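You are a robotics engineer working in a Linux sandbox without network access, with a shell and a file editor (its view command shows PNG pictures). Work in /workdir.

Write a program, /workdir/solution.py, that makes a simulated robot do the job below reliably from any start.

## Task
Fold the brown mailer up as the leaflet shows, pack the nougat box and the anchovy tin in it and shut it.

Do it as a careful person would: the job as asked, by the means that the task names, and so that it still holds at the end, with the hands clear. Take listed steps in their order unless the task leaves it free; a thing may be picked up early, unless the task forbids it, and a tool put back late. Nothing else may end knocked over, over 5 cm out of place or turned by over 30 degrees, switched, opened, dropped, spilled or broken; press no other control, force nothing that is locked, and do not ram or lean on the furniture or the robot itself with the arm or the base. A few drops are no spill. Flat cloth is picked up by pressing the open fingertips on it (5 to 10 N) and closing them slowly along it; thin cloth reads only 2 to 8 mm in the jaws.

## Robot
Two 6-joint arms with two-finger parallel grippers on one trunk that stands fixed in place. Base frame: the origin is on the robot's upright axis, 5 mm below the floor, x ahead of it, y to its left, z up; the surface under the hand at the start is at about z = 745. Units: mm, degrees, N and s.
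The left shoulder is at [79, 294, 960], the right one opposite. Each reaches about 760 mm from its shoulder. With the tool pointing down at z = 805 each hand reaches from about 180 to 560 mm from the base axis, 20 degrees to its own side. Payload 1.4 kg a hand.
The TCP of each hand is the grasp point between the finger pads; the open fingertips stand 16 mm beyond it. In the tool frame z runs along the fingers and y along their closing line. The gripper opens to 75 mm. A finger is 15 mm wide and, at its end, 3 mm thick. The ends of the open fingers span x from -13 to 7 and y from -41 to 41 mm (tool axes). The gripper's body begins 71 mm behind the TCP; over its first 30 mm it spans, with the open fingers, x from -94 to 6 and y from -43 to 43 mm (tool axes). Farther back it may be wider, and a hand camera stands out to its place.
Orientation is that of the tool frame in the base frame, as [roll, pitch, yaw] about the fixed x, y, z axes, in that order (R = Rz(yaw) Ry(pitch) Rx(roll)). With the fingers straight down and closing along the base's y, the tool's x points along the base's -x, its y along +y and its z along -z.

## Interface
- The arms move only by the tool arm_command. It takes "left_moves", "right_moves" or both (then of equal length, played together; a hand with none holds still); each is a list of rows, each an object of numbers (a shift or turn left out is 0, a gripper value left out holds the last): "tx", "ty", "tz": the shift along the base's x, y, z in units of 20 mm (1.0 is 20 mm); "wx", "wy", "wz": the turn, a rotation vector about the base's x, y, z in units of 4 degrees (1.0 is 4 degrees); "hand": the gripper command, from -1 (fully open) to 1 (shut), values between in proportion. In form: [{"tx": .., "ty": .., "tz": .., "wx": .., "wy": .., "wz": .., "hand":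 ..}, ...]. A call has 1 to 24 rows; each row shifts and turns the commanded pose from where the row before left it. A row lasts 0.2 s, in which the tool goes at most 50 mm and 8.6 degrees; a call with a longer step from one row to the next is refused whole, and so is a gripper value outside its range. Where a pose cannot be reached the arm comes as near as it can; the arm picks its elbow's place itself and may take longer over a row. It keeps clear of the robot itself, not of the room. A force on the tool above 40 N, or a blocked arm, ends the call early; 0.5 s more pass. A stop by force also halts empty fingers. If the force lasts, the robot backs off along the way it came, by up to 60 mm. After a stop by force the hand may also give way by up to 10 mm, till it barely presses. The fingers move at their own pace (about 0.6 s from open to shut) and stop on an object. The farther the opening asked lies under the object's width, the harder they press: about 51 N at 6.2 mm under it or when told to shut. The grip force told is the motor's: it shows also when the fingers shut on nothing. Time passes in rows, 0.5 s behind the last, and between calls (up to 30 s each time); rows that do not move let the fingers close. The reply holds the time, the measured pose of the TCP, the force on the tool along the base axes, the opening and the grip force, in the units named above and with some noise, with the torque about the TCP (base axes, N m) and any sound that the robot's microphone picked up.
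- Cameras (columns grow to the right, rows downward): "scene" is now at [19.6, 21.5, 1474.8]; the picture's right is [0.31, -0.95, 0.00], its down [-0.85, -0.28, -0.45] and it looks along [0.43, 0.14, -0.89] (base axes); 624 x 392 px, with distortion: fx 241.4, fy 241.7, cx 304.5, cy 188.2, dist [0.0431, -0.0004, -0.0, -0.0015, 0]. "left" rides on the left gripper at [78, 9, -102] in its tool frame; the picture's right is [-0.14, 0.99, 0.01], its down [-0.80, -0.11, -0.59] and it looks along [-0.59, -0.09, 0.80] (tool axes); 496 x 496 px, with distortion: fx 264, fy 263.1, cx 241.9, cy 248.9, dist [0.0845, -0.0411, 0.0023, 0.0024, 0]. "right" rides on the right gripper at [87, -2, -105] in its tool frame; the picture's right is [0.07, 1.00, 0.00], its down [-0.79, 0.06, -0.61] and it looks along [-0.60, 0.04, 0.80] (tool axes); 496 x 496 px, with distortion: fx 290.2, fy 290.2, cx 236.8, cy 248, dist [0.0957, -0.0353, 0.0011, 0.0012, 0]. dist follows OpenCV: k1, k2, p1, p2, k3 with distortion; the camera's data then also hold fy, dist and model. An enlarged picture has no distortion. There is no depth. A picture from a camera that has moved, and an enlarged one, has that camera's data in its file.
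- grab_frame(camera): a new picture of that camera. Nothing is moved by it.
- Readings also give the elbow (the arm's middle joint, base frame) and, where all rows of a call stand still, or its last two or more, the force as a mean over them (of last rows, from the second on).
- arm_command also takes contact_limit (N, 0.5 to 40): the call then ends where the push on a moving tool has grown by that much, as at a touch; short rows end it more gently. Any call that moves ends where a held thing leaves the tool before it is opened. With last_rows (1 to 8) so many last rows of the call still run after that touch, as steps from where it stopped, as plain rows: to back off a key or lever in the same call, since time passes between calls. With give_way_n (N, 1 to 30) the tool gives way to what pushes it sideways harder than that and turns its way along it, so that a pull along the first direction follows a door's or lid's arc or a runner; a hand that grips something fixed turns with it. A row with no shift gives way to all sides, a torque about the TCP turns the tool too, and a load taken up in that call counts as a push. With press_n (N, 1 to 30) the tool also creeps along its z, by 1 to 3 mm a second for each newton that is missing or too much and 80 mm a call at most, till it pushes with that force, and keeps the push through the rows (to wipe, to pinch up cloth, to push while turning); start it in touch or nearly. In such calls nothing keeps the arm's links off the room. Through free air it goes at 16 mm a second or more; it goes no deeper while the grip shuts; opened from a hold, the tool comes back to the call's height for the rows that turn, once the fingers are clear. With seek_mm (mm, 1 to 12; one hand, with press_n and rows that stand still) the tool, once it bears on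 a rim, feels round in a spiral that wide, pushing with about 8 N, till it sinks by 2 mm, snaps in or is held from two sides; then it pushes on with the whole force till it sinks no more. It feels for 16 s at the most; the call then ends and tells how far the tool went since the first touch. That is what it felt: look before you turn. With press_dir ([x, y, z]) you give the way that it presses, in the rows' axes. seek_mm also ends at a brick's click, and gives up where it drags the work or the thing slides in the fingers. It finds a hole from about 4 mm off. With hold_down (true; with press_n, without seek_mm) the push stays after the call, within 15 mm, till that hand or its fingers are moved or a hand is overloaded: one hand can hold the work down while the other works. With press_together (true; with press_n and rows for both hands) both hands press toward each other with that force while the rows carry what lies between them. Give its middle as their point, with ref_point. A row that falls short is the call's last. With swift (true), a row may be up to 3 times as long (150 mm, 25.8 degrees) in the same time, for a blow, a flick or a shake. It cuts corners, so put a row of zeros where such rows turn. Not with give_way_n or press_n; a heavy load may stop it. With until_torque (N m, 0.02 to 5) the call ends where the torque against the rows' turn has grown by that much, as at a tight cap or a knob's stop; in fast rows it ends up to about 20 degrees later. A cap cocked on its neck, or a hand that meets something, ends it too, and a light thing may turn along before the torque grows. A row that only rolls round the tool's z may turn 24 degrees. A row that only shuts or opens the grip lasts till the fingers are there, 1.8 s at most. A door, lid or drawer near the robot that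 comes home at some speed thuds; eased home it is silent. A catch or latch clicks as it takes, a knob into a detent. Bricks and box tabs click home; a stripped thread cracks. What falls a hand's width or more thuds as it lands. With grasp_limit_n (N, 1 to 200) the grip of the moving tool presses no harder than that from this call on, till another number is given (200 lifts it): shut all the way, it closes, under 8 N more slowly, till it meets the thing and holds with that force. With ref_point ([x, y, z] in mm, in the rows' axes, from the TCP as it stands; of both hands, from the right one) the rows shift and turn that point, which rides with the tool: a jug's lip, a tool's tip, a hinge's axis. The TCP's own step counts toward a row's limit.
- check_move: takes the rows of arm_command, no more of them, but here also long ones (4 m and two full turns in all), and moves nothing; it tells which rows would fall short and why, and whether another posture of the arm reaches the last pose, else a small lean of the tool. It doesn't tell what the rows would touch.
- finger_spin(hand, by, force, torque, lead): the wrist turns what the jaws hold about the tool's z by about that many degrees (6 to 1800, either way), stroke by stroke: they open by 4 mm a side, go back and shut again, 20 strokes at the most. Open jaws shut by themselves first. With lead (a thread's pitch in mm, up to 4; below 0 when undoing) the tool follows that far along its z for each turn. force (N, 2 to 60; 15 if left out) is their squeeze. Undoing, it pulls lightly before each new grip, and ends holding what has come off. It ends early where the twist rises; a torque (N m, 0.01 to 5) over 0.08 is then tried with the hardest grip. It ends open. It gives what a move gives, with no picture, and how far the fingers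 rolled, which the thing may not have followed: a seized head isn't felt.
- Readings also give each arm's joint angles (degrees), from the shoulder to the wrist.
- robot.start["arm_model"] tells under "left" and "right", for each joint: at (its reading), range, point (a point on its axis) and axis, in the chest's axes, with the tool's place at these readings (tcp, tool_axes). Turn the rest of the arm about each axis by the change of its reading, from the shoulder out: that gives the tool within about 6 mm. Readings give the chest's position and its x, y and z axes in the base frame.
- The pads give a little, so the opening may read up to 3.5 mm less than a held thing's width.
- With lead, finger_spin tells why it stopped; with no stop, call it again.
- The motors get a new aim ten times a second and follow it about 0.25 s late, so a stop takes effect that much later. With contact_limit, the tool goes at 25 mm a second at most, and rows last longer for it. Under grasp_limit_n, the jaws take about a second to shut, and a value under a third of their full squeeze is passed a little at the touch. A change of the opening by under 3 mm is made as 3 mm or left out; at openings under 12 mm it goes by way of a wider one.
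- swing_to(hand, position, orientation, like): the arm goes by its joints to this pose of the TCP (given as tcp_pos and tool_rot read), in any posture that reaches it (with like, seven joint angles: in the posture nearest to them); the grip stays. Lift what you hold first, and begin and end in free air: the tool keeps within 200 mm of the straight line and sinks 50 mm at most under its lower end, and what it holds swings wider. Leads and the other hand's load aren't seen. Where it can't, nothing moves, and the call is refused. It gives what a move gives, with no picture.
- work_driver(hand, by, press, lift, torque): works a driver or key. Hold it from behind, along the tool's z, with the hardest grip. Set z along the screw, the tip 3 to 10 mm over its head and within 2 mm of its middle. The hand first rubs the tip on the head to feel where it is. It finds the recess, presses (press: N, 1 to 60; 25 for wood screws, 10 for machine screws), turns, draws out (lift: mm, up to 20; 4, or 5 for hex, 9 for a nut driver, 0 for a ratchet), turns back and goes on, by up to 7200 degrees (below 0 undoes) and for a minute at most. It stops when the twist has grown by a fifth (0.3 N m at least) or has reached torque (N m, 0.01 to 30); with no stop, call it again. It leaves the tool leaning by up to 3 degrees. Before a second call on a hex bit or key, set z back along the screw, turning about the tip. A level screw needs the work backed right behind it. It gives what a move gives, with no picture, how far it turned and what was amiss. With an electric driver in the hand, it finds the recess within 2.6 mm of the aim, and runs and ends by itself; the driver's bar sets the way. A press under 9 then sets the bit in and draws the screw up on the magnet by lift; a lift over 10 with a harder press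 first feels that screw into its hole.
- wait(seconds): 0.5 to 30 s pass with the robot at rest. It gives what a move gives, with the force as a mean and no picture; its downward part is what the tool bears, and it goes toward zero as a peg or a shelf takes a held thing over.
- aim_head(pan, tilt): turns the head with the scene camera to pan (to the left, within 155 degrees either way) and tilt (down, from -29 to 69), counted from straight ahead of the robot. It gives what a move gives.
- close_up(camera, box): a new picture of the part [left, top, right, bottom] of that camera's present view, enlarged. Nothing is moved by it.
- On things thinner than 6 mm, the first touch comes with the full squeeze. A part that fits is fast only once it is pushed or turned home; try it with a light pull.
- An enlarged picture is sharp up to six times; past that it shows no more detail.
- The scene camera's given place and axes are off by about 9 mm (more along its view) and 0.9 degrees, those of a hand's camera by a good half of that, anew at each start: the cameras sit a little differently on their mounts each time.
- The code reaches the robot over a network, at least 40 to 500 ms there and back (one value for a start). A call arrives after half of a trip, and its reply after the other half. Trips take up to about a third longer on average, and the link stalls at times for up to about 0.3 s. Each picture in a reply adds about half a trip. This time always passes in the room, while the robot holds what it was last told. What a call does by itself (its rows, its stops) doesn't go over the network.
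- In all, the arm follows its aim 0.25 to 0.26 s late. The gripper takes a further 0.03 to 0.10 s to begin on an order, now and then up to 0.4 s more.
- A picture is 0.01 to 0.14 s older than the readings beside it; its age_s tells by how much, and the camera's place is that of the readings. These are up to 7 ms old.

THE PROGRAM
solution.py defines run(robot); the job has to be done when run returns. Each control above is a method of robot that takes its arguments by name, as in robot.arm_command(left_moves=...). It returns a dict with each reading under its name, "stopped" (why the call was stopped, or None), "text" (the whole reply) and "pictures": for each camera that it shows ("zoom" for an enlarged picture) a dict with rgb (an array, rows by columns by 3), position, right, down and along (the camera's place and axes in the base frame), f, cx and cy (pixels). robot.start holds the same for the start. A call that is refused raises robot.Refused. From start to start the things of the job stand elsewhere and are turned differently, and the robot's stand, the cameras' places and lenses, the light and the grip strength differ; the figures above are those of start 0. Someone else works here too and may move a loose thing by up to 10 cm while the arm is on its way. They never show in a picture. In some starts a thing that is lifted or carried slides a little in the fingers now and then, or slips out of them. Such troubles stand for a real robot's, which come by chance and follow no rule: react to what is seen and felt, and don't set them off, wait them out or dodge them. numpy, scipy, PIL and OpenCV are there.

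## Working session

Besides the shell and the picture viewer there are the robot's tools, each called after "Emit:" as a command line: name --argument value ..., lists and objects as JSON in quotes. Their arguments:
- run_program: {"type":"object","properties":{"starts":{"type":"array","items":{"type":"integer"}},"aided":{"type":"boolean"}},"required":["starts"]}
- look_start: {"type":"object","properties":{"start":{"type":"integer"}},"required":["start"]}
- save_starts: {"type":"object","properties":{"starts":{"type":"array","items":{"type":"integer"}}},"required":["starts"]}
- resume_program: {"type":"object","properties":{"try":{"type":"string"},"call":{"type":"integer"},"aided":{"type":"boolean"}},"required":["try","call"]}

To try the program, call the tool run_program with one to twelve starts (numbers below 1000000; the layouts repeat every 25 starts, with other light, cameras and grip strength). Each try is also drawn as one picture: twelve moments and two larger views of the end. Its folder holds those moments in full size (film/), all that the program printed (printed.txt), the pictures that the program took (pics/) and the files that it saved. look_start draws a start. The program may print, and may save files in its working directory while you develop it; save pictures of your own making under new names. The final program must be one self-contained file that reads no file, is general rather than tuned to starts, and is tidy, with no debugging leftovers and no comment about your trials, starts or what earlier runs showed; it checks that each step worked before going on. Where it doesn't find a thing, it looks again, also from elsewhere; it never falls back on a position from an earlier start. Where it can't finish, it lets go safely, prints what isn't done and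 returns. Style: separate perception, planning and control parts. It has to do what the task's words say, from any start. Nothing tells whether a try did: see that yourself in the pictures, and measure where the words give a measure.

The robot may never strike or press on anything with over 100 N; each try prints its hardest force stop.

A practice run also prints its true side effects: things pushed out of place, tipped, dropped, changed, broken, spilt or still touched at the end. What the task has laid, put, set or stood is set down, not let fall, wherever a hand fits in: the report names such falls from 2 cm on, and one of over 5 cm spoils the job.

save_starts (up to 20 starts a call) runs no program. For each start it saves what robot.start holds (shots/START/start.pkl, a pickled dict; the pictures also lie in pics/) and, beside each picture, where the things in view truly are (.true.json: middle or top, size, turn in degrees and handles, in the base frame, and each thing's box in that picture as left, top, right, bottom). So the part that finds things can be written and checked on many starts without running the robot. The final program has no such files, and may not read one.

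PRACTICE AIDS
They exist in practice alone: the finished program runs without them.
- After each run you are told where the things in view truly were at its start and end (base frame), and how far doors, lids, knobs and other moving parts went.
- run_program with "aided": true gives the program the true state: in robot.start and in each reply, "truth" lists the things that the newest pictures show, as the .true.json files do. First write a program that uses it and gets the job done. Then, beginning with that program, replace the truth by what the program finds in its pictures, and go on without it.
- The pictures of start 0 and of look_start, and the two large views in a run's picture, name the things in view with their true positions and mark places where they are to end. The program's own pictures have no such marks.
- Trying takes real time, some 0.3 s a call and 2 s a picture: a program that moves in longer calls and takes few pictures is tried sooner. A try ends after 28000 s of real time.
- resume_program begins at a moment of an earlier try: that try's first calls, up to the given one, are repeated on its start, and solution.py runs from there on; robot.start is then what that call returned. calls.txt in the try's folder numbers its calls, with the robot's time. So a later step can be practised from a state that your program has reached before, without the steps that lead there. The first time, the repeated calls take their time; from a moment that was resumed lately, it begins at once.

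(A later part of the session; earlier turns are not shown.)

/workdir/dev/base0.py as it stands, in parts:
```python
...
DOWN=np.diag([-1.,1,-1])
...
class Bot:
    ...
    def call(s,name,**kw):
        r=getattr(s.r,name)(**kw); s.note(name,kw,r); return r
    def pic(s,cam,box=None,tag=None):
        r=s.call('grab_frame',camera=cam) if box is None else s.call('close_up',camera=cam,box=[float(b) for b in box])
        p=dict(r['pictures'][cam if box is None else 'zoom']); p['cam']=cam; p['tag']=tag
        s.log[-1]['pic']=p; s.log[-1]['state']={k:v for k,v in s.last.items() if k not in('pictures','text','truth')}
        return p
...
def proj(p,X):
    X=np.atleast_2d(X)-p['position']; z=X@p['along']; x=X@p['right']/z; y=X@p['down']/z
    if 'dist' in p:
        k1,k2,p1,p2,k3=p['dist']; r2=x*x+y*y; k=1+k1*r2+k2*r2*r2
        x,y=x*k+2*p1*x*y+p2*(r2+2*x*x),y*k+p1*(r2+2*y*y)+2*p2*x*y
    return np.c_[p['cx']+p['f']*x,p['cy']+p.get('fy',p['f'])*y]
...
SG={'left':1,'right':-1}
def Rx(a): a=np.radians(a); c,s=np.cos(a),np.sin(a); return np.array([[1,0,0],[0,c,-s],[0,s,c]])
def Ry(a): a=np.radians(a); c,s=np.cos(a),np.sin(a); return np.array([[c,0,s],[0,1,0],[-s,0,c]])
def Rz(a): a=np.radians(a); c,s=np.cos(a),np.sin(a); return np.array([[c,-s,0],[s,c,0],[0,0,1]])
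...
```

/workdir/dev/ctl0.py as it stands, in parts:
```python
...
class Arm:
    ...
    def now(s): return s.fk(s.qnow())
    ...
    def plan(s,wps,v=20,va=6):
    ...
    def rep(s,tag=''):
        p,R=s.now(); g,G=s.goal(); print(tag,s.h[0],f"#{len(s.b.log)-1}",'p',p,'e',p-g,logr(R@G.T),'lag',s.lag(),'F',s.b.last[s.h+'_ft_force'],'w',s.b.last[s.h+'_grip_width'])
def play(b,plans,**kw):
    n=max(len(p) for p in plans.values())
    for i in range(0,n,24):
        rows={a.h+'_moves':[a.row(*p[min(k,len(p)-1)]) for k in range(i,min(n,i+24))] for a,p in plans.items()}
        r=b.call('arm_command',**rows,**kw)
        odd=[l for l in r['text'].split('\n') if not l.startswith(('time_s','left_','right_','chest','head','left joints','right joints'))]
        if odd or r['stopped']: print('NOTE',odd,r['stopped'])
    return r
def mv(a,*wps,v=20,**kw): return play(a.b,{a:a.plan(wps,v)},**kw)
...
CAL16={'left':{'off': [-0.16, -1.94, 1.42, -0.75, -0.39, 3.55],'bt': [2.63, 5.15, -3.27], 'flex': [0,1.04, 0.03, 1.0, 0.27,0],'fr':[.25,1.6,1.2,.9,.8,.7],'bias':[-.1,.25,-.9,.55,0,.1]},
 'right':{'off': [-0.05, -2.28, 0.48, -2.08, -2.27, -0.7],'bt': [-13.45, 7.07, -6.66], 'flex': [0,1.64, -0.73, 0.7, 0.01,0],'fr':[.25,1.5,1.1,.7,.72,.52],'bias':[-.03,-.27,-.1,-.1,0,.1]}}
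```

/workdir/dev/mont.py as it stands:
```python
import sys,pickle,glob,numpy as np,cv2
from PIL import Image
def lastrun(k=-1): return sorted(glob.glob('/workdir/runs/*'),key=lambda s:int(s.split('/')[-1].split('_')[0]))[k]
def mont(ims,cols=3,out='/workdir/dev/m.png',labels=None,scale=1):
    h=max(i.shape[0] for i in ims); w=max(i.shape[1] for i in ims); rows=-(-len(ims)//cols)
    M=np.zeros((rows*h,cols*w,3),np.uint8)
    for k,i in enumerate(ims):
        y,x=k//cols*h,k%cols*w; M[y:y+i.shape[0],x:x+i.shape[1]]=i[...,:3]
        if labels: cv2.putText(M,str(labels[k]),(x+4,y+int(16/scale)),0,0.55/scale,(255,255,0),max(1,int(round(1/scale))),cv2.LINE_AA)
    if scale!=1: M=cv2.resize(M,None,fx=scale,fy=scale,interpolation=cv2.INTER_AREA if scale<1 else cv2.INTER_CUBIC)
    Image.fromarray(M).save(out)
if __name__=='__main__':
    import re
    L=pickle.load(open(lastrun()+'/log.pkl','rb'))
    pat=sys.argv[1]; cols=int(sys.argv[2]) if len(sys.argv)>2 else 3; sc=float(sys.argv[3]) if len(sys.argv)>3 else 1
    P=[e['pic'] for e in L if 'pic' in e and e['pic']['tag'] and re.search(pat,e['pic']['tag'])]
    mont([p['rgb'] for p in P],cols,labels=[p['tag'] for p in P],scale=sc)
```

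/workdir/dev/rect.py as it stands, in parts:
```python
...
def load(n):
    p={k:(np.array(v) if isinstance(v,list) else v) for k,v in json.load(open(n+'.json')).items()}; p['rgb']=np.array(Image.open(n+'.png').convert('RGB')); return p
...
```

View /workdir/start0/pics/000_scene.png

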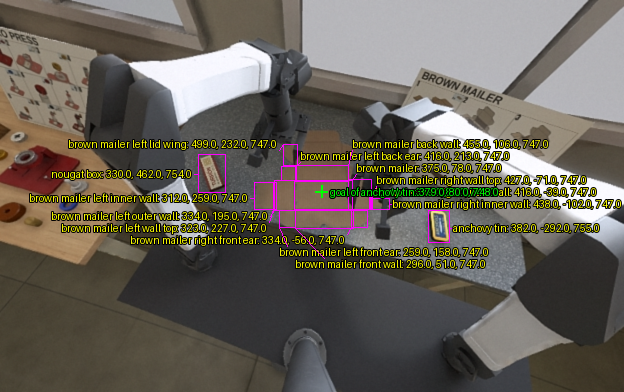

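View /workdir/dev/leaf.png

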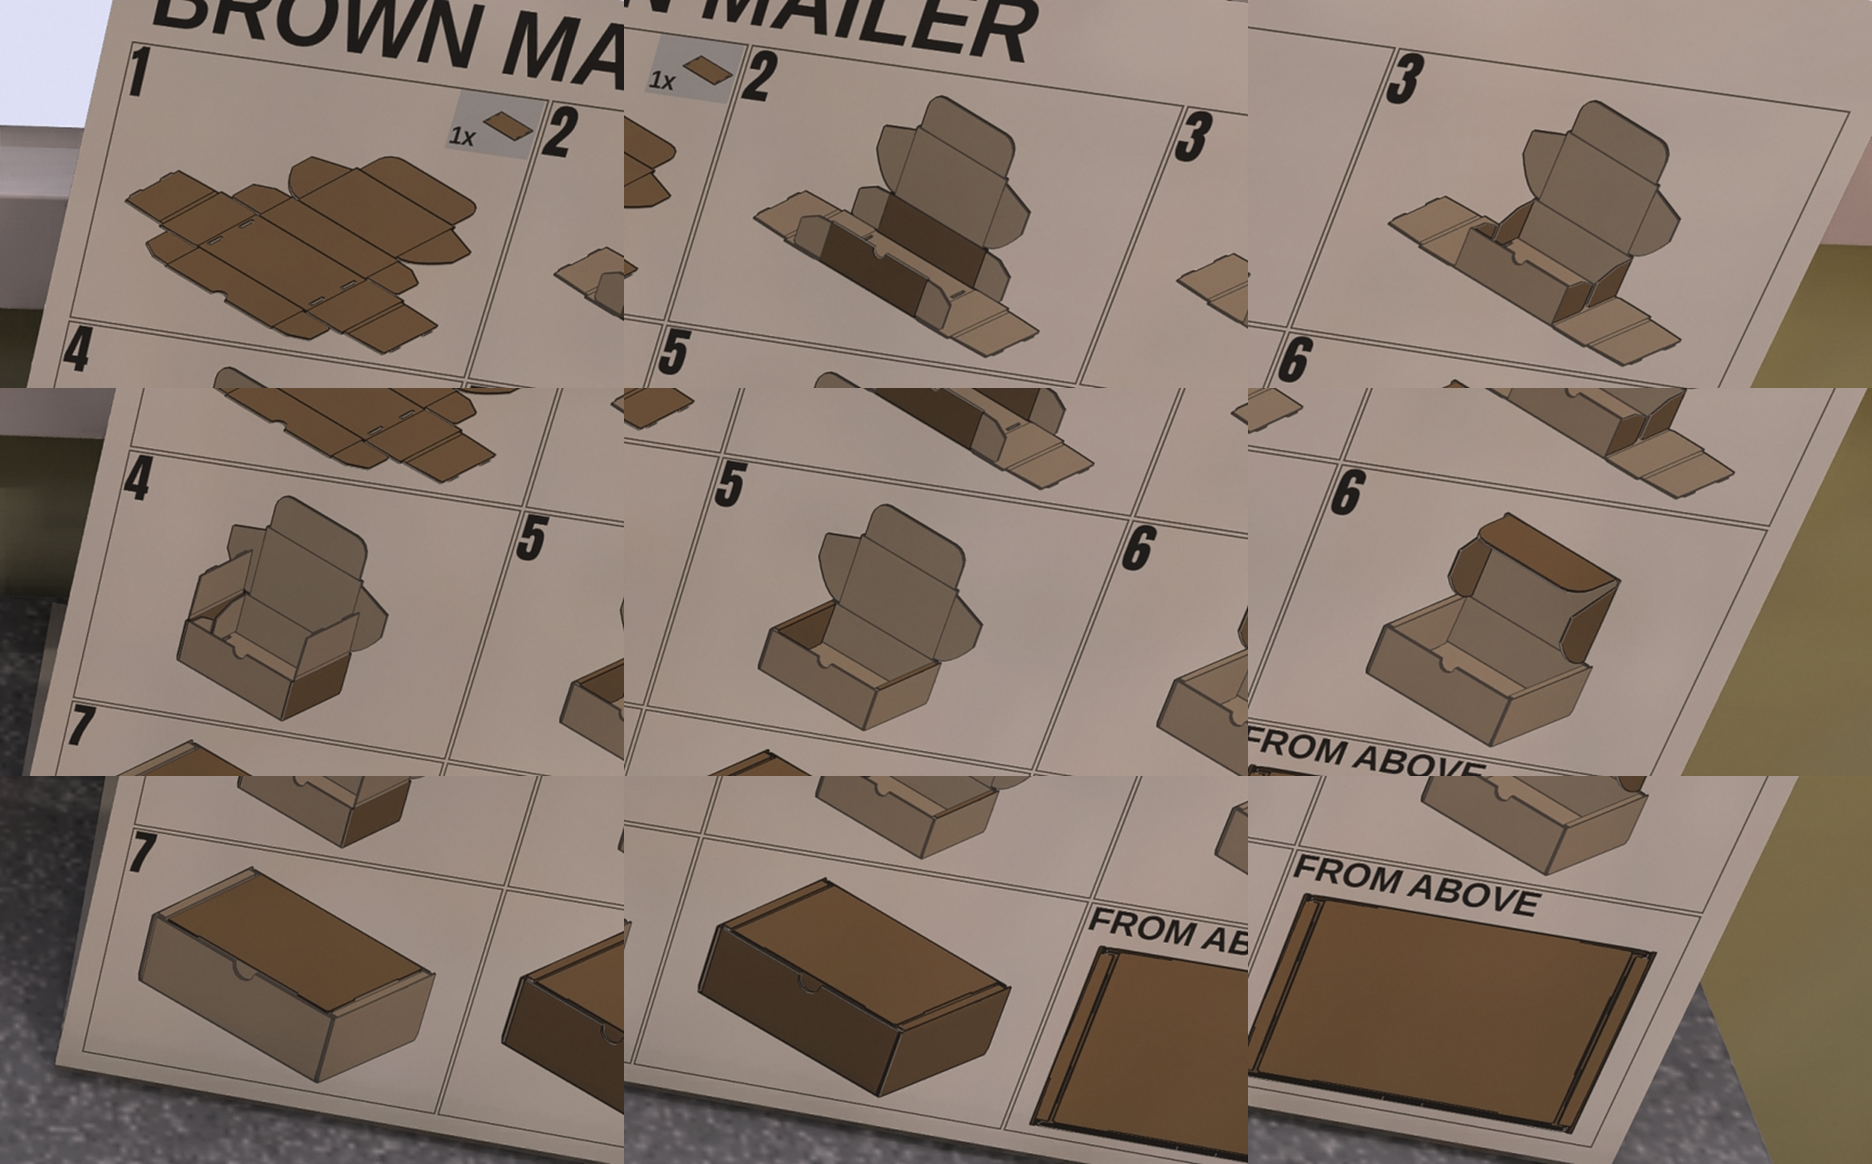

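```bash
cd /workdir; ls runs runs/022_start16 runs/022_start16/film; cat shots/16/pics/*scene.true.json | python3 -c "
import json,sys
d=json.load(sys.stdin)
for t in (d if isinstance(d,list) else d.get('things',d)): print(json.dumps(t)[:420])"
```

```text
runs:
003_start1
004_start12
005_start0
005_start12
005_start16
006_start16
007_start16
008_start16
009_start16
010_start16
011_start16
012_start16
013_start12
013_start3
014_start16
015_start16
016_start16
017_start16
018_start16
019_start16
020_start16
021_start16
022_start16

runs/022_start16:
calls.txt
film
film.png
log.pkl
out.txt
pics
printed.txt
solution.py

runs/022_start16/film:
00_146s.png
01_155s.png
02_185s.png
03_197s.png
04_229s.png
05_256s.png
06_311s.png
07_350s.png
08_412s.png
09_438s.png
10_503s.png
11_503s.png
{"name": "brown mailer", "centre": [385.0, -4.0, 736.0], "size": [186.0, 108.0, 3.0], "yaw": -90.0, "tilt": 0, "foot_top_z": [735.0, 738.0], "box": [276, 181, 349, 222]}
{"name": "nougat box", "centre": [308.0, -323.0, 743.0], "size": [135.0, 50.0, 17.0], "yaw": 109.0, "tilt": 0, "foot_top_z": [735.0, 752.0], "box": [409, 202, 468, 239]}
{"name": "brown mailer inside", "top": [389.0, -4.0, 738.0], "size": [142.0, 81.0], "yaw": -90.0}
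{"name": "anchovy tin", "centre": [465.0, 285.0, 745.0], "size": [105.0, 49.0, 21.0], "yaw": 5.0, "tilt": 0, "foot_top_z": [735.0, 756.0], "box": [191, 158, 213, 196]}
{"name": "brown mailer right wall top", "centre": [386.0, -162.0, 736.0], "moves": "turns", "axis": [-1.0, -0.01, 0.0], "pivot": [386.0, -159.0, 736.0], "now": -0.0, "shut_open": [90.0, 0.0], "box": [367, 181, 374, 215]}
{"name": "brown mailer right inner wall", "centre": [386.0, -195.0, 736.0], "handles": [[386.0, -218.0, 736.0]], "moves": "turns", "axis": [-1.0, -0.01, 0.0], "pivot": [386.0, -165.0, 736.0], "now": 0.0, "shut_open": [90.0, 0.0], "box": [369, 180, 397, 215]}
{"name": "brown mailer right outer wall", "centre": [385.0, -128.0, 736.0], "moves": "turns", "axis": [-1.0, -0.01, 0.0], "pivot": [385.0, -98.0, 736.0], "now": -0.0, "shut_open": [90.0, 0.0], "box": [345, 179, 373, 218]}
{"name": "brown mailer right front ear", "centre": [302.0, -118.0, 736.0], "handles": [[306.0, -137.0, 736.0]], "moves": "turns", "axis": [-1.0, -0.01, 0.0], "pivot": [300.0, -95.0, 736.0], "now": -0.0, "shut_open": [90.0, 0.0], "box": [347, 218, 369, 239]}
{"name": "brown mailer right back ear", "centre": [468.0, -117.0, 736.0], "handles": [[465.0, -136.0, 736.0]], "moves": "turns", "axis": [-1.0, -0.01, 0.0], "pivot": [470.0, -94.0, 736.0], "now": -0.0, "shut_open": [90.0, 0.0], "box": [341, 163, 361, 180]}
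{"name": "brown mailer front wall", "centre": [300.0, -5.0, 736.0], "moves": "turns", "axis": [-0.01, 1.0, 0.0], "pivot": [331.0, -5.0, 736.0], "now": 0.0, "shut_open": [90.0, 0.0], "box": [276, 217, 350, 244]}
{"name": "brown mailer back wall", "centre": [469.0, -4.0, 736.0], "moves": "turns", "axis": [0.01, -1.0, 0.0], "pivot": [439.0, -4.0, 736.0], "now": -0.0, "shut_open": [90.0, 0.0], "box": [276, 162, 344, 184]}
{"name": "brown mailer right lid wing", "centre": [553.0, -108.0, 736.0], "handles": [[564.0, -129.0, 736.0]], "moves": "turns", "axis": [-1.0, -0.01, 0.0], "pivot": [551.0, -85.0, 736.0], "now": 0.0, "shut_open": [90.0, 0.0], "box": [336, 135, 355, 162]}
{"name": "steel barrel", "centre": [381.0, 660.0, 782.0], "size": [59.0, 59.0, 95.0], "yaw": -66.0, "tilt": 0, "foot_top_z": [735.0, 829.0], "box": [6, 188, 60, 226]}
{"name": "brown mailer lid", "centre": [552.0, -3.0, 736.0], "moves": "turns", "axis": [0.01, -1.0, 0.0], "pivot": [500.0, -4.0, 736.0], "now": -0.0, "shut_open": [90.0, 0.0], "box": [280, 132, 339, 165]}
{"name": "mailer leaflet", "centre": [501.0, -462.0, 867.0], "size": [420.0, 193.0, 265.0], "yaw": -118.0, "tilt": 0, "foot_top_z": [735.0, 1000.0], "box": [389, 82, 534, 202]}
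{"name": "brown mailer left front ear", "centre": [301.0, 109.0, 736.0], "handles": [[305.0, 127.0, 736.0]], "moves": "turns", "axis": [1.0, 0.01, 0.0], "pivot": [299.0, 85.0, 736.0], "now": -0.0, "shut_open": [90.0, 0.0], "box": [257, 222, 277, 243]}
```

```bash
cd /workdir; cat dev/top.py; cat > dev/top2.py <<'E'
exec(open('dev/base0.py').read())
import glob,sys
sys.path.insert(0,'dev'); from mont import mont
ims=[]
for S in range(25):
    st=pickle.load(open(f'shots/{S}/start.pkl','rb')); p=st['pictures']['scene']
    T={}
    for f in glob.glob(f'shots/{S}/pics/*.true.json'):
        d=json.load(open(f))
        for t in (d if isinstance(d,list) else d['things']): T[t['name']]=t
    z=T['brown mailer']['foot_top_z'][0]; s=4
    xs=np.arange(1000,0,-s); ys=np.arange(750,-750,-s); X,Y=np.meshgrid(xs,ys,indexing='ij')
    u=proj(p,np.c_[X.ravel(),Y.ravel(),np.full(X.size,z)]).reshape(*X.shape,2).astype('f4')
    im=cv2.remap(p['rgb'],u[...,0],u[...,1],cv2.INTER_LINEAR)
    px=lambda P:np.c_[(750-P[:,1])/s,(1000-P[:,0])/s].round().astype('i4')
    for n,c in(('mailer leaflet',(255,0,0)),('nougat box',(255,255,0)),('anchovy tin',(0,255,255))):
        if n in T:
            t=T[n]; P=np.array([[1,1,0],[1,-1,0],[-1,-1,0],[-1,1,0]])*np.array(t['size'])/2@Rz(t['yaw']).T+t['centre']; cv2.polylines(im,[px(P)],True,c)
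    for x in (200,400,600):
        for y in(-200,0,200): cv2.drawMarker(im,tuple(map(int,px(np.array([[x,y]]))[0])),(0,255,0),0,5)
    ims.append(im)
mont(ims,5,labels=range(25))
E
python3 dev/top2.py
```

```text
exec(open('dev/base0.py').read())
import sys; sys.path.insert(0,'dev'); from mont import mont
ims=[]
for i in range(25):
    p=pickle.load(open(f'shots/{i}/start.pkl','rb'))['pictures']['scene']; z=json.load(open(f'shots/{i}/pics/000_scene.true.json'))['things'][0]['centre'][2]
    S=4
    y,x=np.meshgrid(np.arange(720,-720,-S),np.arange(950,50,-S))
    q=proj(p,np.c_[x.ravel(),y.ravel(),0*x.ravel()+z]).reshape(*x.shape,2).astype('f4')
    M=cv2.remap(p['rgb'],q[...,0],q[...,1],cv2.INTER_LINEAR)
    for xx in (200,400,600,800):
        for yy in range(-600,601,200): cv2.drawMarker(M,((720-yy)//S,(950-xx)//S),(0,255,0) if yy else (255,0,255),0,6)
    ims.append(M)
mont(ims,5,labels=list(range(25)))
```

View /workdir/dev/m.png

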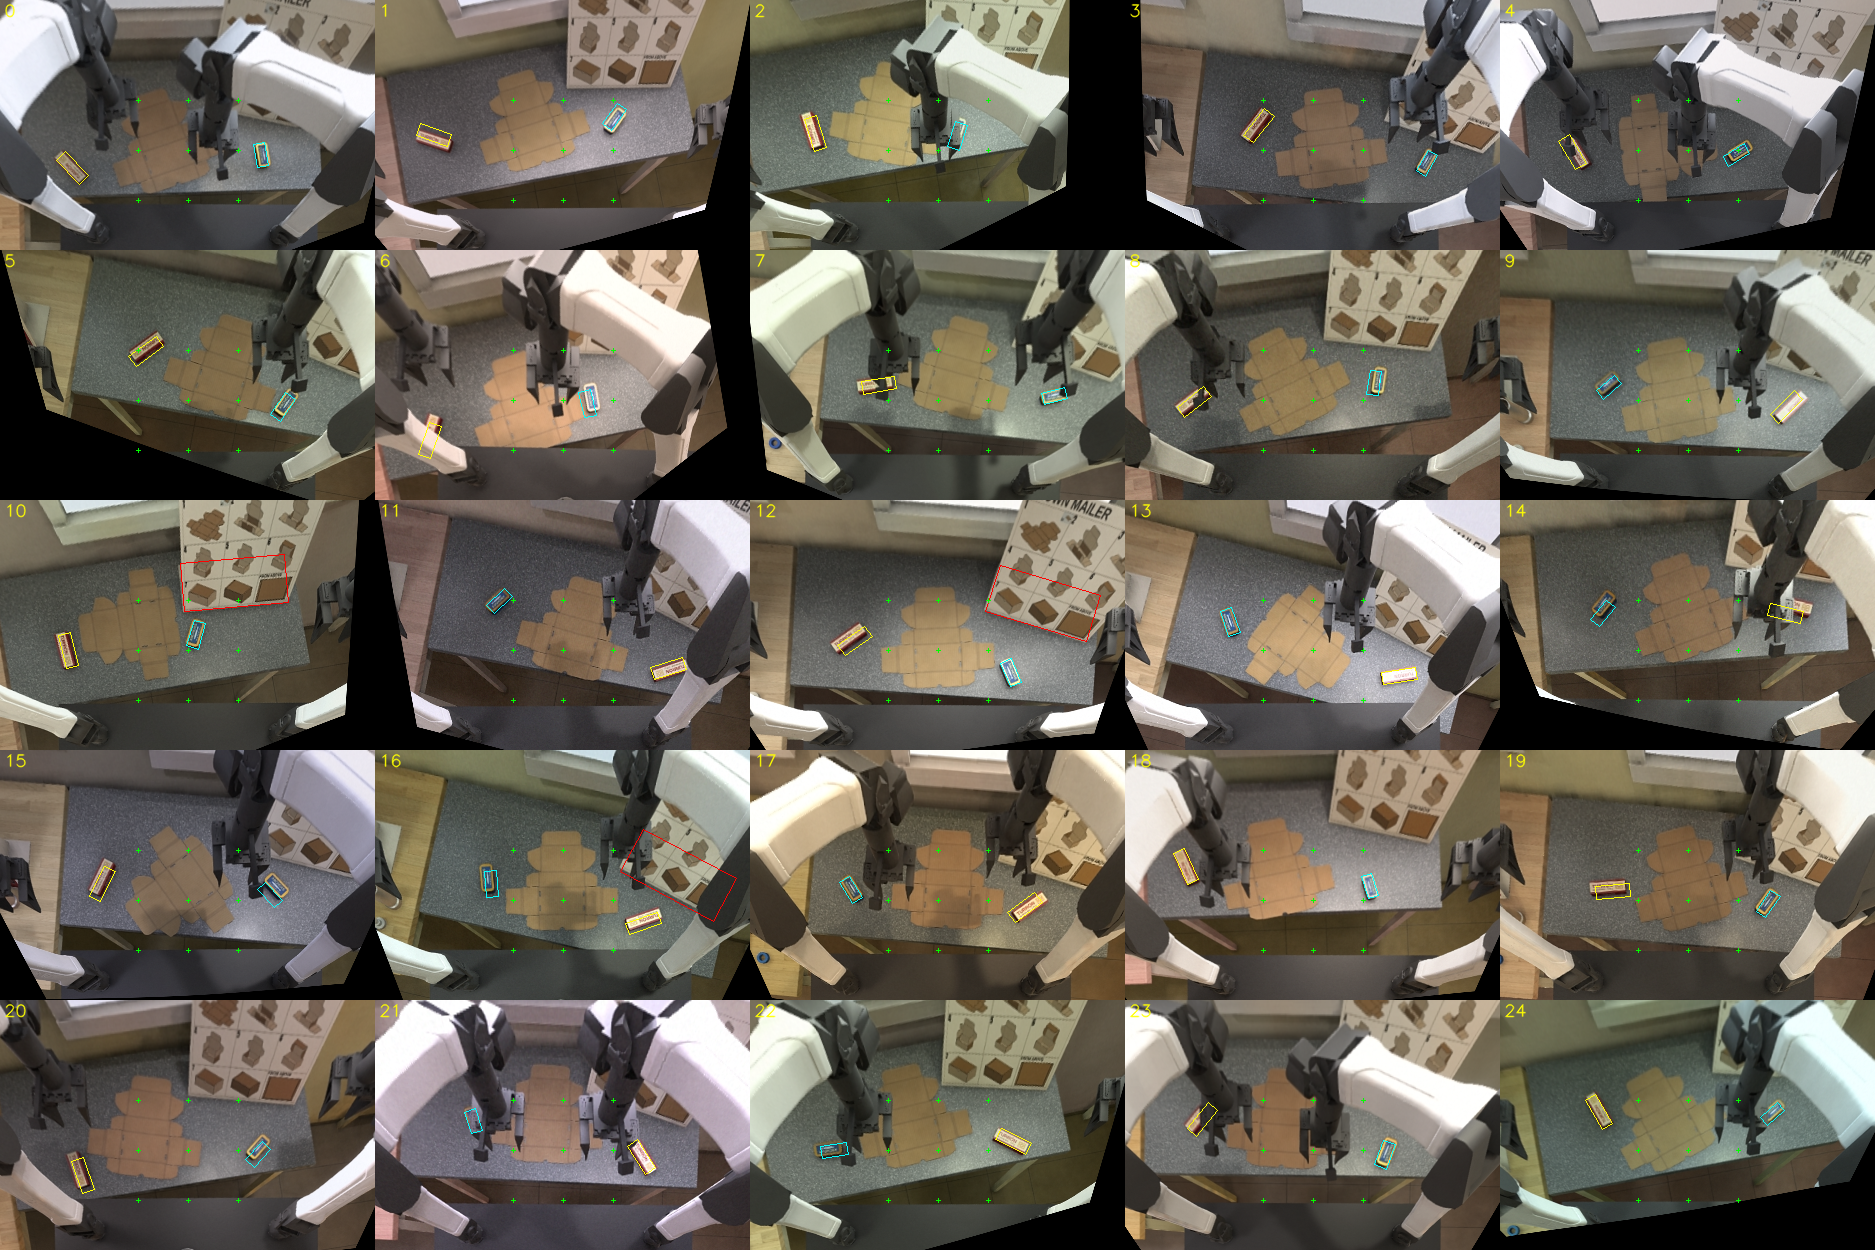

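View /workdir/runs/022_start16/film.png

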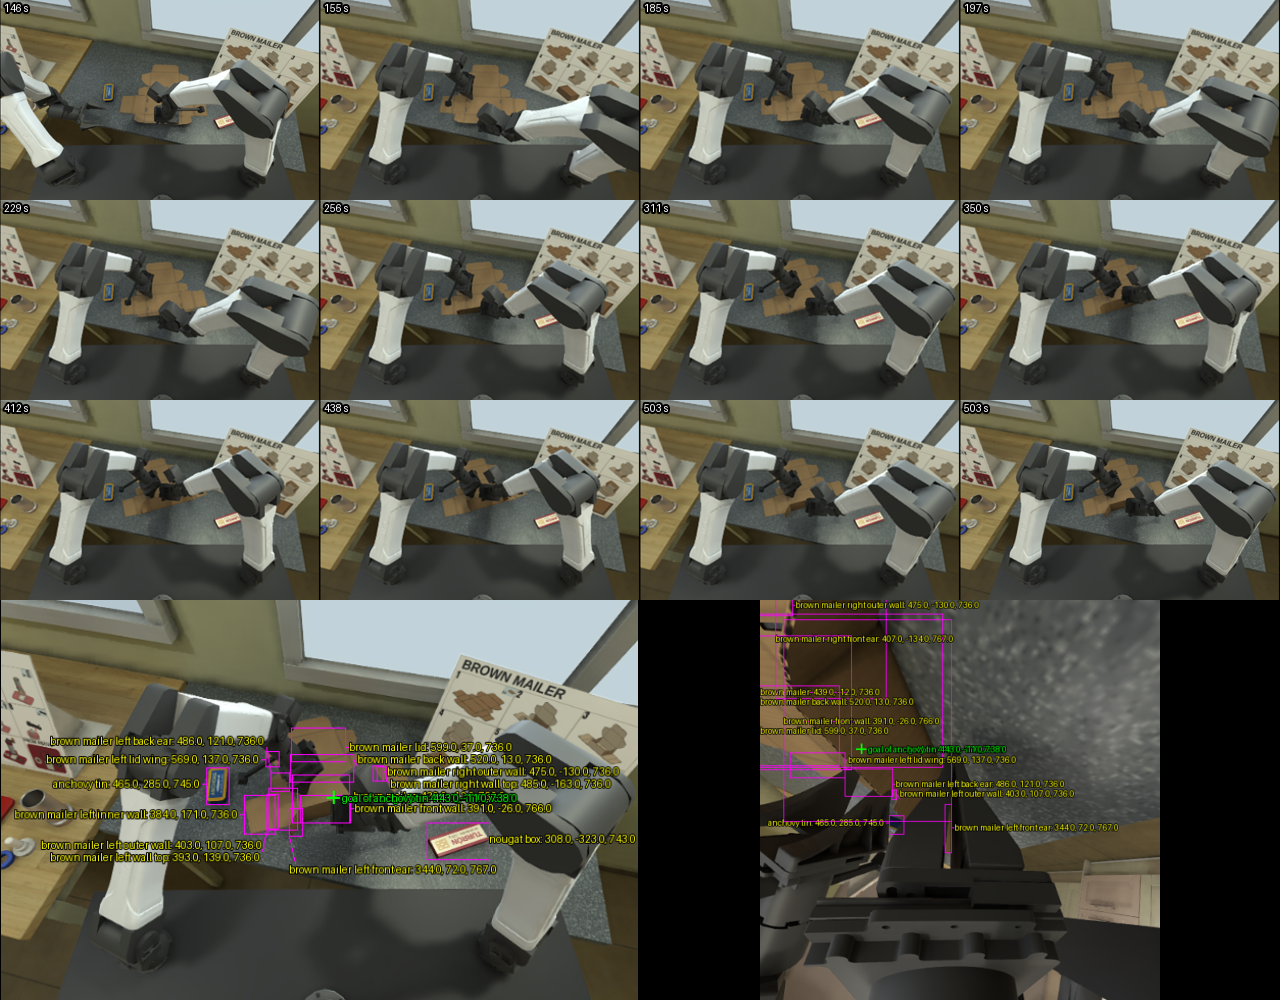

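```bash
cd /workdir; python3 - <<'E'
import pickle,glob
for r in sorted(glob.glob('runs/*')):
    try: L=pickle.load(open(r+'/log.pkl','rb'))
    except Exception as e: continue
    t=[e['pic']['tag'] for e in L if 'pic' in e and e['pic']['tag']]
    print(r,len(t),' '.join(t[:14]))
E
cat dev/exp/e4.py | head -60
```

```text
runs/004_start12 9 g0 g1 g2 g3 g4 g5 g6 g7 g8
runs/005_start0 92 scene blank0 blank1 blank2 left0 tip_left0 left1 tip_left1 left2 tip_left2 left3 tip_left3 left4 tip_left4
runs/005_start12 92 scene blank0 blank1 blank2 left0 tip_left0 left1 tip_left1 left2 tip_left2 left3 tip_left3 left4 tip_left4
runs/005_start16 92 scene blank0 blank1 blank2 left0 tip_left0 left1 tip_left1 left2 tip_left2 left3 tip_left3 left4 tip_left4
runs/006_start16 24 s_0 l_0 r_0 s_1 l_1 r_1 s_a5 l_a5 r_a5 s_a10 l_a10 r_a10 s_a20 l_a20
runs/007_start16 25 s_v6p r_v6p s_v6u r_v6u r_rel s_t20p r_t20p s_t20u r_t20u r_rel s_o20p r_o20p s_o20u r_o20u
runs/008_start16 28 s_p l_p s_20 l_20 s_44 l_44 s_rel l_rel s_f70 l_f70 s_rel l_rel l_wait s_f95
runs/009_start16 13 r_p r_3 r_8 r_rel r_s4 r_s10 r_s16 r_s22 r_s28 r_s34 r_s40 r_rel r_wait
runs/010_start16 6 r_s r_rel r_wait r_p r_f r_rel
runs/011_start16 8 r_a z_a r_b z_b r_c z_c r_d z_d
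runs/012_start16 10 r_a z_a r_b z_b r_c z_c r_d z_d r_e z_e
runs/013_start12 0 
runs/013_start3 0 
runs/014_start16 10 l_a z_a l_b z_b l_c z_c l_d z_d l_e z_e
runs/015_start16 10 r_a z_a r_b z_b r_c z_c r_d z_d r_e z_e
runs/016_start16 10 r_a z_a r_b z_b r_c z_c r_d z_d r_e z_e
runs/017_start16 0 
runs/018_start16 10 l_dn z_dn l_pinch z_pinch l_a8 z_a8 l_a20 z_a20 l_a32 z_a32
runs/019_start16 43 l_pinch l_k0 z_k0 l_open z_open l_wait l_pinch l_k1 z_k1 l_open z_open l_wait l_pinch l_k2
runs/020_start16 9 l_p90 l_rel l_p120 l_rel l_p150 l_rel l_p172 l_rel l_wait
runs/021_start16 20 l_p70 l_rel l_p100 l_held l_rel l_p130 l_rel l_p130 l_held l_rel l_p155 l_rel l_p180 l_rel
runs/022_start16 23 l_p120 l_rel l_p120 l_held l_rel l_p120 l_held l_rel l_p150 l_rel l_p150 l_held l_rel l_p178
def go(b):
    L,R=Arm(b,'left',CAL16['left']),Arm(b,'right',CAL16['right']); T=734.8; TR=731.3
    b.call('aim_head',pan=0,tilt=62); sc=b.pic('scene')
    def shot(tag): b.pic('scene',boxof(sc,[[430,-150,T],[340,-260,T]]),tag='s_'+tag); angles(b,tag,['right'])
    play(b,{L:L.plan([dict(p=[385,40,T+60],R=Rz(-60)@DOWN,w=0,j=1)],35),R:R.plan([dict(p=[385,-245,T+60],R=DOWN,w=0,j=1)],35)})
    mv(L,dict(p=[385,40,T+3],v=10),dict(F=[0,0,-15],n=3))
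    for tag,Rt,w,F in [('v6',DOWN,0,6),('t20',Rx(20)@DOWN,0,6),('o20',Rx(20)@DOWN,50,6),('o45',Rx(45)@DOWN,50,6),('o65',Rx(65)@DOWN,70,6)]:
        o=Rt@[0,w/2+3,0]
        mv(R,dict(p=o+[385,-240,TR+30],R=Rt,w=w),dict(p=o+[385,-240,TR],v=5),dict(F=[0,0,-3]),{}); print(tag,'dn',R.now()[0]-o)
        mv(R,dict(p=o+[385,-224,TR],v=3),dict(F=[0,F,-3],n=5),{}); print(' push',R.now()[0]-o,R.lag()); shot(tag+'p')
        mv(R,dict(F=[0,F,0]),dict(d=[0,0,10],v=2)); print(' up',R.now()[0]-o,R.lag()); shot(tag+'u')
        mv(R,dict(F=[0,0,0],n=3),dict(d=[0,-30,0],v=10),dict(d=[0,0,30])); angles(b,'rel',['right'])
```

```bash
cd /workdir; tail -4 runs/022_start16/calls.txt; sed -i "s/'left joints','right joints'))/'left joints','right joints','stops so far'))/" dev/ctl0.py
cat > dev/exp/e12.py <<'E'
def go(b):
    for h in CAL16: CAL16[h]['fr']=[.36,1.2,.85,.65,.65,.53]; CAL16[h]['bias']=[0,-.2,-.2,0,0,0]
    b.call('arm_command',left_moves=[{'tz':1.0}]*8)
    for h in SG:
        p=np.array([300,SG[h]*250,900.]); b.cmd[h]=(p,DOWN); r=b.call('swing_to',hand=h,position=list(p),orientation=[180,0,180])
    L,R=Arm(b,'left',CAL16['left']),Arm(b,'right',CAL16['right']); T=734.8; TR=732
    def shot(tag):
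        b.truth={}; b.pic('left',tag='l_'+tag); m=b.truth.get('brown mailer',{}); print('  >>',tag,b.last['time_s'],b.truth.get('front wall',{}).get('now'),m.get('centre'),m.get('yaw'))
    B=Rz(17); C=np.array([439,-12,0.])
    R0=Rx(25)@Ry(5)@Rz(96)@DOWN; H=C+B@[-54,-45,TR+1.5]
    def at(a,r,f=0,**k):
        c,s=np.cos(np.radians(a)),np.sin(np.radians(a)); u=B@[-c,0,s]; n=B@[s,0,c]
        return dict(p=H+r*u+4*n,R=R0,F=f*n,**k)
    play(b,{L:L.plan([dict(p=C+B@[30,70,T+90],R=Rx(-30)@Rz(-70)@DOWN,w=40,j=1)],35),R:R.plan([dict(p=H+B@[25,0,100],R=R0,w=0,j=1)],35)})
    mv(L,dict(d=[0,0,-87],v=10),dict(F=[0,0,-20],n=3)); L.rep(); shot('0')
    mv(R,dict(at(115,48),v=10))
    a0=97
    for A,hold in ((70,10),(40,10),(15,10),(0,10)):
        mv(R,*[at(a,48,(a-a0)/18) for a in np.linspace(a0,A,12)],{}); shot(f'p{A}')
        if hold: b.call('wait',seconds=hold); shot('held')
        mv(R,*[at(a,48,min(0,a-a0)/30) for a in np.linspace(A,a0+10,12)]); shot('rel'); a0=b.truth.get('front wall',{}).get('now',60)
    mv(R,dict(d=[0,0,80]))
    mv(R,dict(p=[350,-250,900],R=DOWN,j=1))
    mv(L,dict(F=[0,0,0],n=3),dict(d=[0,0,20]),dict(p=C+[0,0,T+23],R=Rz(17)@Ry(-15)@DOWN,w=75),dict(d=[0,0,-20],v=6),dict(F=[0,0,-6],n=3)); shot('press')
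    mv(L,dict(d=[-40,60,0],v=6),{}); L.rep(); shot('drag')
    mv(L,*[dict(R=Rz(17-a)@Ry(-15)@DOWN) for a in range(0,41,3)],{}); L.rep(); shot('turn')
    mv(L,dict(F=[0,0,0],n=3),dict(d=[0,0,120]))
    play(b,{L:L.plan([dict(p=[380,230,830],R=DOWN,w=75,j=1)],35),R:R.plan([dict(p=[330,-30,930],R=Rz(36)@Rx(80)@DOWN,w=75,j=1)],35)})
    for k,(a,w) in enumerate(((0,75),(90,75),(90,0),(-90,0))):
        mv(L,dict(R=Rz(a)@DOWN,w=w),dict(n=4)); b.pic('right',tag=f'g{k}'); b.log[-1]['LR']=(L.now(),R.now())
E
cat dev/base0.py dev/ctl0.py dev/exp/e12.py > solution.py; python3 dev/dry.py 16
```

```text
170 471.9 s wait
171 472.0 s grab_frame
172 502.6 s wait
173 502.6 s grab_frame
Traceback (most recent call last):
  File "<string>", line 100, in run
  File "<string>", line 189, in go
  File "<string>", line 124, in plan
  File "<string>", line 115, in ik
ValueError: unreachable right [330. -30. 930.] [ 18.7  68.6  47.6 126.1  72.4  61.6]
dry done
```

```bash
cd /workdir; sed -i 's/Rz(36)@Rx(80)/Rz(10)@Rx(80)/; s/p=\[380,230,830\]/p=[420,180,830]/' dev/exp/e12.py; cat dev/base0.py dev/ctl0.py dev/exp/e12.py > solution.py; python3 dev/dry.py 16
```

```text
Traceback (most recent call last):
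  File "<string>", line 100, in run
  File "<string>", line 191, in go
  File "<string>", line 149, in mv
  File "<string>", line 126, in plan
  File "<string>", line 115, in ik
ValueError: unreachable left [420. 180. 830.] [-13.5  25.2 104.5  50.7   0.4 118.1]
dry done
```

```bash
cd /workdir; sed -i 's/(0,75),(90,75),(90,0),(-90,0)/(-20,75),(70,75),(70,0),(-110,0)/' dev/exp/e12.py; cat dev/base0.py dev/ctl0.py dev/exp/e12.py > solution.py; python3 dev/dry.py 16
```

```text
Traceback (most recent call last):
  File "<string>", line 100, in run
  File "<string>", line 191, in go
  File "<string>", line 149, in mv
  File "<string>", line 126, in plan
  File "<string>", line 115, in ik
ValueError: unreachable left [420. 180. 830.] [-13.7  24.7 105.3  50.5   0.4 122.3]
dry done
```

```bash
cd /workdir; sed -i 's/dict(R=Rz(a)@DOWN,w=w)/dict(R=Rz(a)@DOWN,w=w,j=1)/' dev/exp/e12.py; cat dev/base0.py dev/ctl0.py dev/exp/e12.py > solution.py; python3 dev/dry.py 16
```

```text
dry done
```

Emit:
resume_program --try "022_start16" --call 172 --aided true

```text
start 16: the program ran to its end; ended at 633 s after 52 calls; force stops 0; side effects: none; picture: runs/023_start16/film.png
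truly, at the start (base frame, mm): brown mailer middle [385.0, -4.0, 736.0], turned -90.0 degrees; nougat box middle [308.0, -323.0, 743.0], turned 109.0 degrees; brown mailer inside top [389.0, -4.0, 738.0], turned -90.0 degrees; anchovy tin middle [465.0, 285.0, 745.0], turned 5.0 degrees; brown mailer right wall top middle [386.0, -162.0, 736.0], turned to -0.0 degrees (shut 90.0, open 0.0); brown mailer right inner wall middle [386.0, -195.0, 736.0], turned to 0.0 degrees (shut 90.0, open 0.0); brown mailer right outer wall middle [385.0, -128.0, 736.0], turned to -0.0 degrees (shut 90.0, open 0.0); brown mailer right front ear middle [302.0, -118.0, 736.0], turned to -0.0 degrees (shut 90.0, open 0.0); brown mailer right back ear middle [468.0, -117.0, 736.0], turned to -0.0 degrees (shut 90.0, open 0.0); brown mailer front wall middle [300.0, -5.0, 736.0], turned to 0.0 degrees (shut 90.0, open 0.0); brown mailer back wall middle [469.0, -4.0, 736.0], turned to -0.0 degrees (shut 90.0, open 0.0); brown mailer right lid wing middle [553.0, -108.0, 736.0], turned to 0.0 degrees (shut 90.0, open 0.0); steel barrel middle [381.0, 660.0, 782.0], turned -66.0 degrees; brown mailer lid middle [552.0, -3.0, 736.0], turned to -0.0 degrees (shut 90.0, open 0.0); mailer leaflet middle [501.0, -462.0, 867.0], turned -118.0 degrees; brown mailer left front ear middle [301.0, 109.0, 736.0], turned to -0.0 degrees (shut 90.0, open 0.0)
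truly, at the end (base frame, mm): brown mailer middle [399.0, 42.0, 736.0], turned -75.0 degrees; nougat box middle [308.0, -323.0, 743.0], turned 109.0 degrees; brown mailer inside top [403.0, 43.0, 738.0], turned -75.0 degrees; anchovy tin middle [465.0, 285.0, 745.0], turned 5.0 degrees; brown mailer left back ear middle [449.0, 174.0, 736.0], turned to 0.1 degrees (shut 90.0, open 0.0); brown mailer left outer wall middle [366.0, 162.0, 736.0], turned to 0.2 degrees (shut 90.0, open 0.0); brown mailer left wall top middle [357.0, 194.0, 736.0], turned to 0.0 degrees (shut 90.0, open 0.0); brown mailer left inner wall middle [348.0, 226.0, 736.0], turned to -0.0 degrees (shut 90.0, open 0.0); brown mailer left front ear middle [300.0, 127.0, 762.0], turned to -40.1 degrees (shut 90.0, open 0.0); brown mailer left lid wing middle [533.0, 188.0, 736.0], turned to 0.0 degrees (shut 90.0, open 0.0); brown mailer back wall middle [481.0, 65.0, 736.0], turned to -0.0 degrees (shut 90.0, open 0.0); brown mailer right front ear middle [357.0, -82.0, 762.0], turned to -40.1 degrees (shut 90.0, open 0.0); brown mailer front wall middle [343.0, 27.0, 766.0], turned to 81.0 degrees (shut 90.0, open 0.0); brown mailer lid middle [561.0, 87.0, 736.0], turned to 0.0 degrees (shut 90.0, open 0.0); brown mailer right outer wall middle [433.0, -77.0, 736.0], turned to 0.0 degrees (shut 90.0, open 0.0); brown mailer right wall top middle [442.0, -110.0, 736.0], turned to -0.0 degrees (shut 90.0, open 0.0)
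truly, parts that move: brown mailer right wall top turns from 90 (shut) to 0 (open) degrees: -0 at the start, -0 to -0 on the way, -0 at the end; brown mailer right inner wall turns from 90 (shut) to 0 (open) degrees: 0 at the start, 0 to 0 on the way, -0 at the end; brown mailer right outer wall turns from 90 (shut) to 0 (open) degrees: -0 at the start, -0 to 0.8 on the way, 0 at the end; brown mailer right front ear turns from 90 (shut) to 0 (open) degrees: -0 at the start, -75.3 to -0 on the way, -40.1 at the end; brown mailer right back ear turns from 90 (shut) to 0 (open) degrees: -0 at the start, -0 to -0 on the way, 0 at the end; brown mailer front wall turns from 90 (shut) to 0 (open) degrees: 0 at the start, 0 to 161.7 on the way, 81 at the end; brown mailer back wall turns from 90 (shut) to 0 (open) degrees: -0 at the start, -0 to 1.3 on the way, -0 at the end; brown mailer right lid wing turns from 90 (shut) to 0 (open) degrees: 0 at the start, 0 to 0 on the way, 0 at the end
```

```bash
cd /workdir; cat $(ls -d runs/*|tail -1)/out.txt; python3 dev/mont.py '^g' 4 1
```

```text
 l #5 p [441.2  65.3 738.2] e [-6.1  1.6  0.4] [ 0.9  0.6 -0.4] lag [ 0.   7.7  3.6  1.7  4.8 -1. ] F [-2.2, 0.8, 23.5] w 40.6
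  >> 0 514.5 96.7 [423.0, 1.0, 736.0] -71.0
  >> p70 519.6 78.2 [423.0, 1.0, 737.0] -71.0
  >> held 530.3 78.2 [423.0, 1.0, 737.0] -71.0
  >> rel 533.4 79.0 [423.0, 1.0, 737.0] -71.0
  >> p40 536.9 75.7 [423.0, 1.0, 737.0] -71.0
  >> held 547.6 75.7 [423.0, 1.0, 737.0] -71.0
  >> rel 550.7 78.6 [423.0, 1.0, 737.0] -71.0
  >> p15 554.1 80.9 [423.0, 1.0, 736.0] -71.0
  >> held 564.8 80.6 [423.0, 1.0, 736.0] -71.0
  >> rel 567.9 78.5 [423.0, 1.0, 737.0] -71.0
  >> p0 571.2 74.9 [423.0, 1.0, 737.0] -71.0
  >> held 582.0 74.9 [423.0, 1.0, 737.0] -71.0
  >> rel 585.1 78.4 [422.0, 1.0, 737.0] -71.0
  >> press 597.4 81.6 [422.0, 1.0, 736.0] -71.0
 l #37 p [407.6  35.8 740.5] e [  8.6 -12.2   2.7] [-2.1 -2.1  0.1] lag [ 0.8  0.4  2.1  2.1 -0.6 -1.1] F [3.8, -4.9, 2.9] w 72.8
  >> drag 600.9 81.6 [397.0, 37.0, 736.0] -74.0
 l #39 p [386.6  41.4 739.4] e [-12.4  -6.6   1.6] [-1.3  2.1  0.2] lag [ 1.1  0.9  1.1 -0.9  1.2 -1.9] F [-0.5, -2.8, 6.5] w 72.8
  >> turn 604.7 81.2 [399.0, 42.0, 736.0] -74.0
```

View /workdir/dev/m.png

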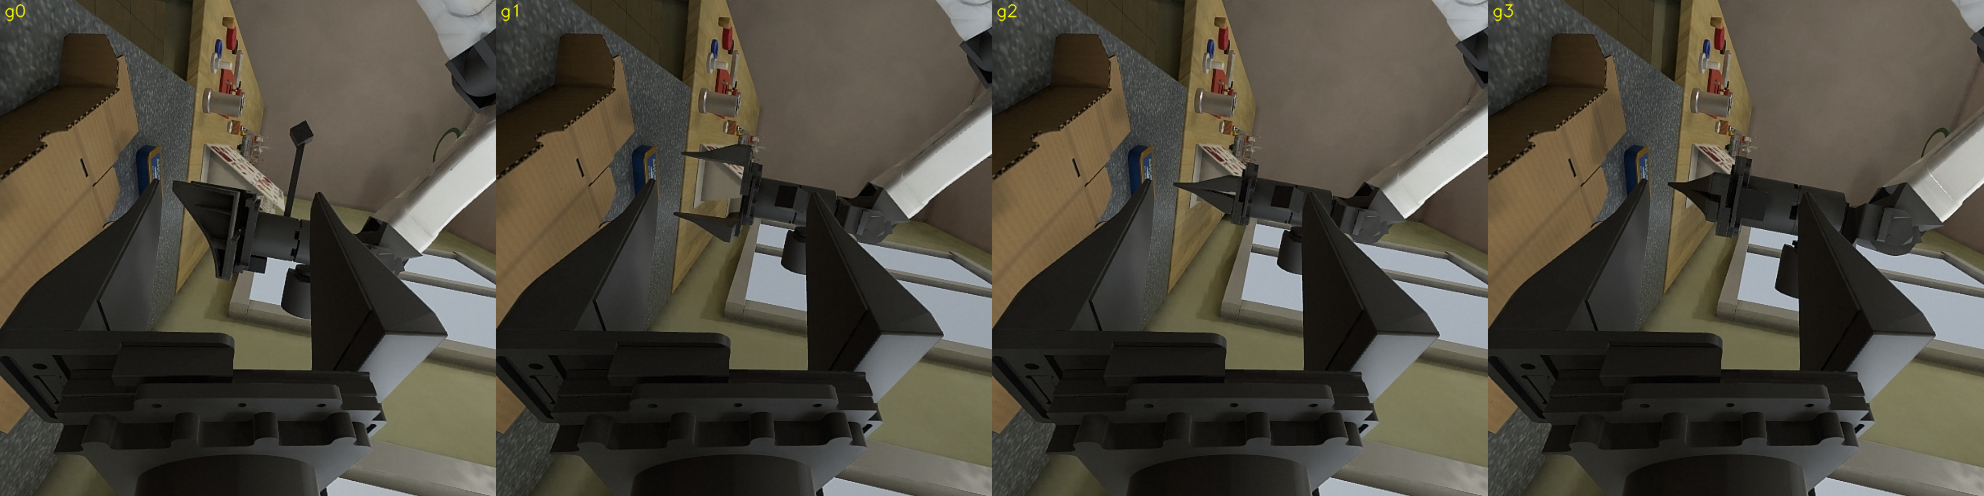

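```bash
cd /workdir; cat > /tmp/g.py <<'E'
exec(open('dev/base0.py').read())
import sys; sys.path.insert(0,'dev'); from mont import mont
L=pickle.load(open('runs/023_start16/log.pkl','rb')); ims=[]
for e in L:
    if 'LR' not in e: continue
    p=dict(e['pic']); (pl,Rl),(pr,Rr)=e['LR']; s=e['state']; p0=np.array(s['right_tcp_pos']); R0=Rot.from_euler('xyz',s['right_tool_rot'],degrees=True).as_matrix()
    k=int(p['tag'][1]); a,zz=np.meshgrid(np.arange(-170,130,.6),np.arange(-300,30,.6))
    T=np.c_[a.ravel(),np.full(a.size,-38),zz.ravel()] if k==0 else np.c_[np.full(a.size,-20 if k<3 else -44),a.ravel(),zz.ravel()]
    X=T@Rl.T+pl; X=((X-pr)@Rr+[0,0,16])@R0.T+p0
    u=proj(p,X).reshape(*a.shape,2).astype('f4'); im=cv2.remap(p['rgb'],u[...,0],u[...,1],cv2.INTER_CUBIC); im=(255*(im/255.)**.6).astype('u1')
    for g in range(-150,130,50):
        for h in range(-300,30,50): cv2.drawMarker(im,(int((g+170)/.6),int((h+300)/.6)),(0,255,0) if g or h else (255,0,0),0,7)
    ims.append(im)
mont(ims,4)
E
python3 /tmp/g.py
```

```text
(no output)
```

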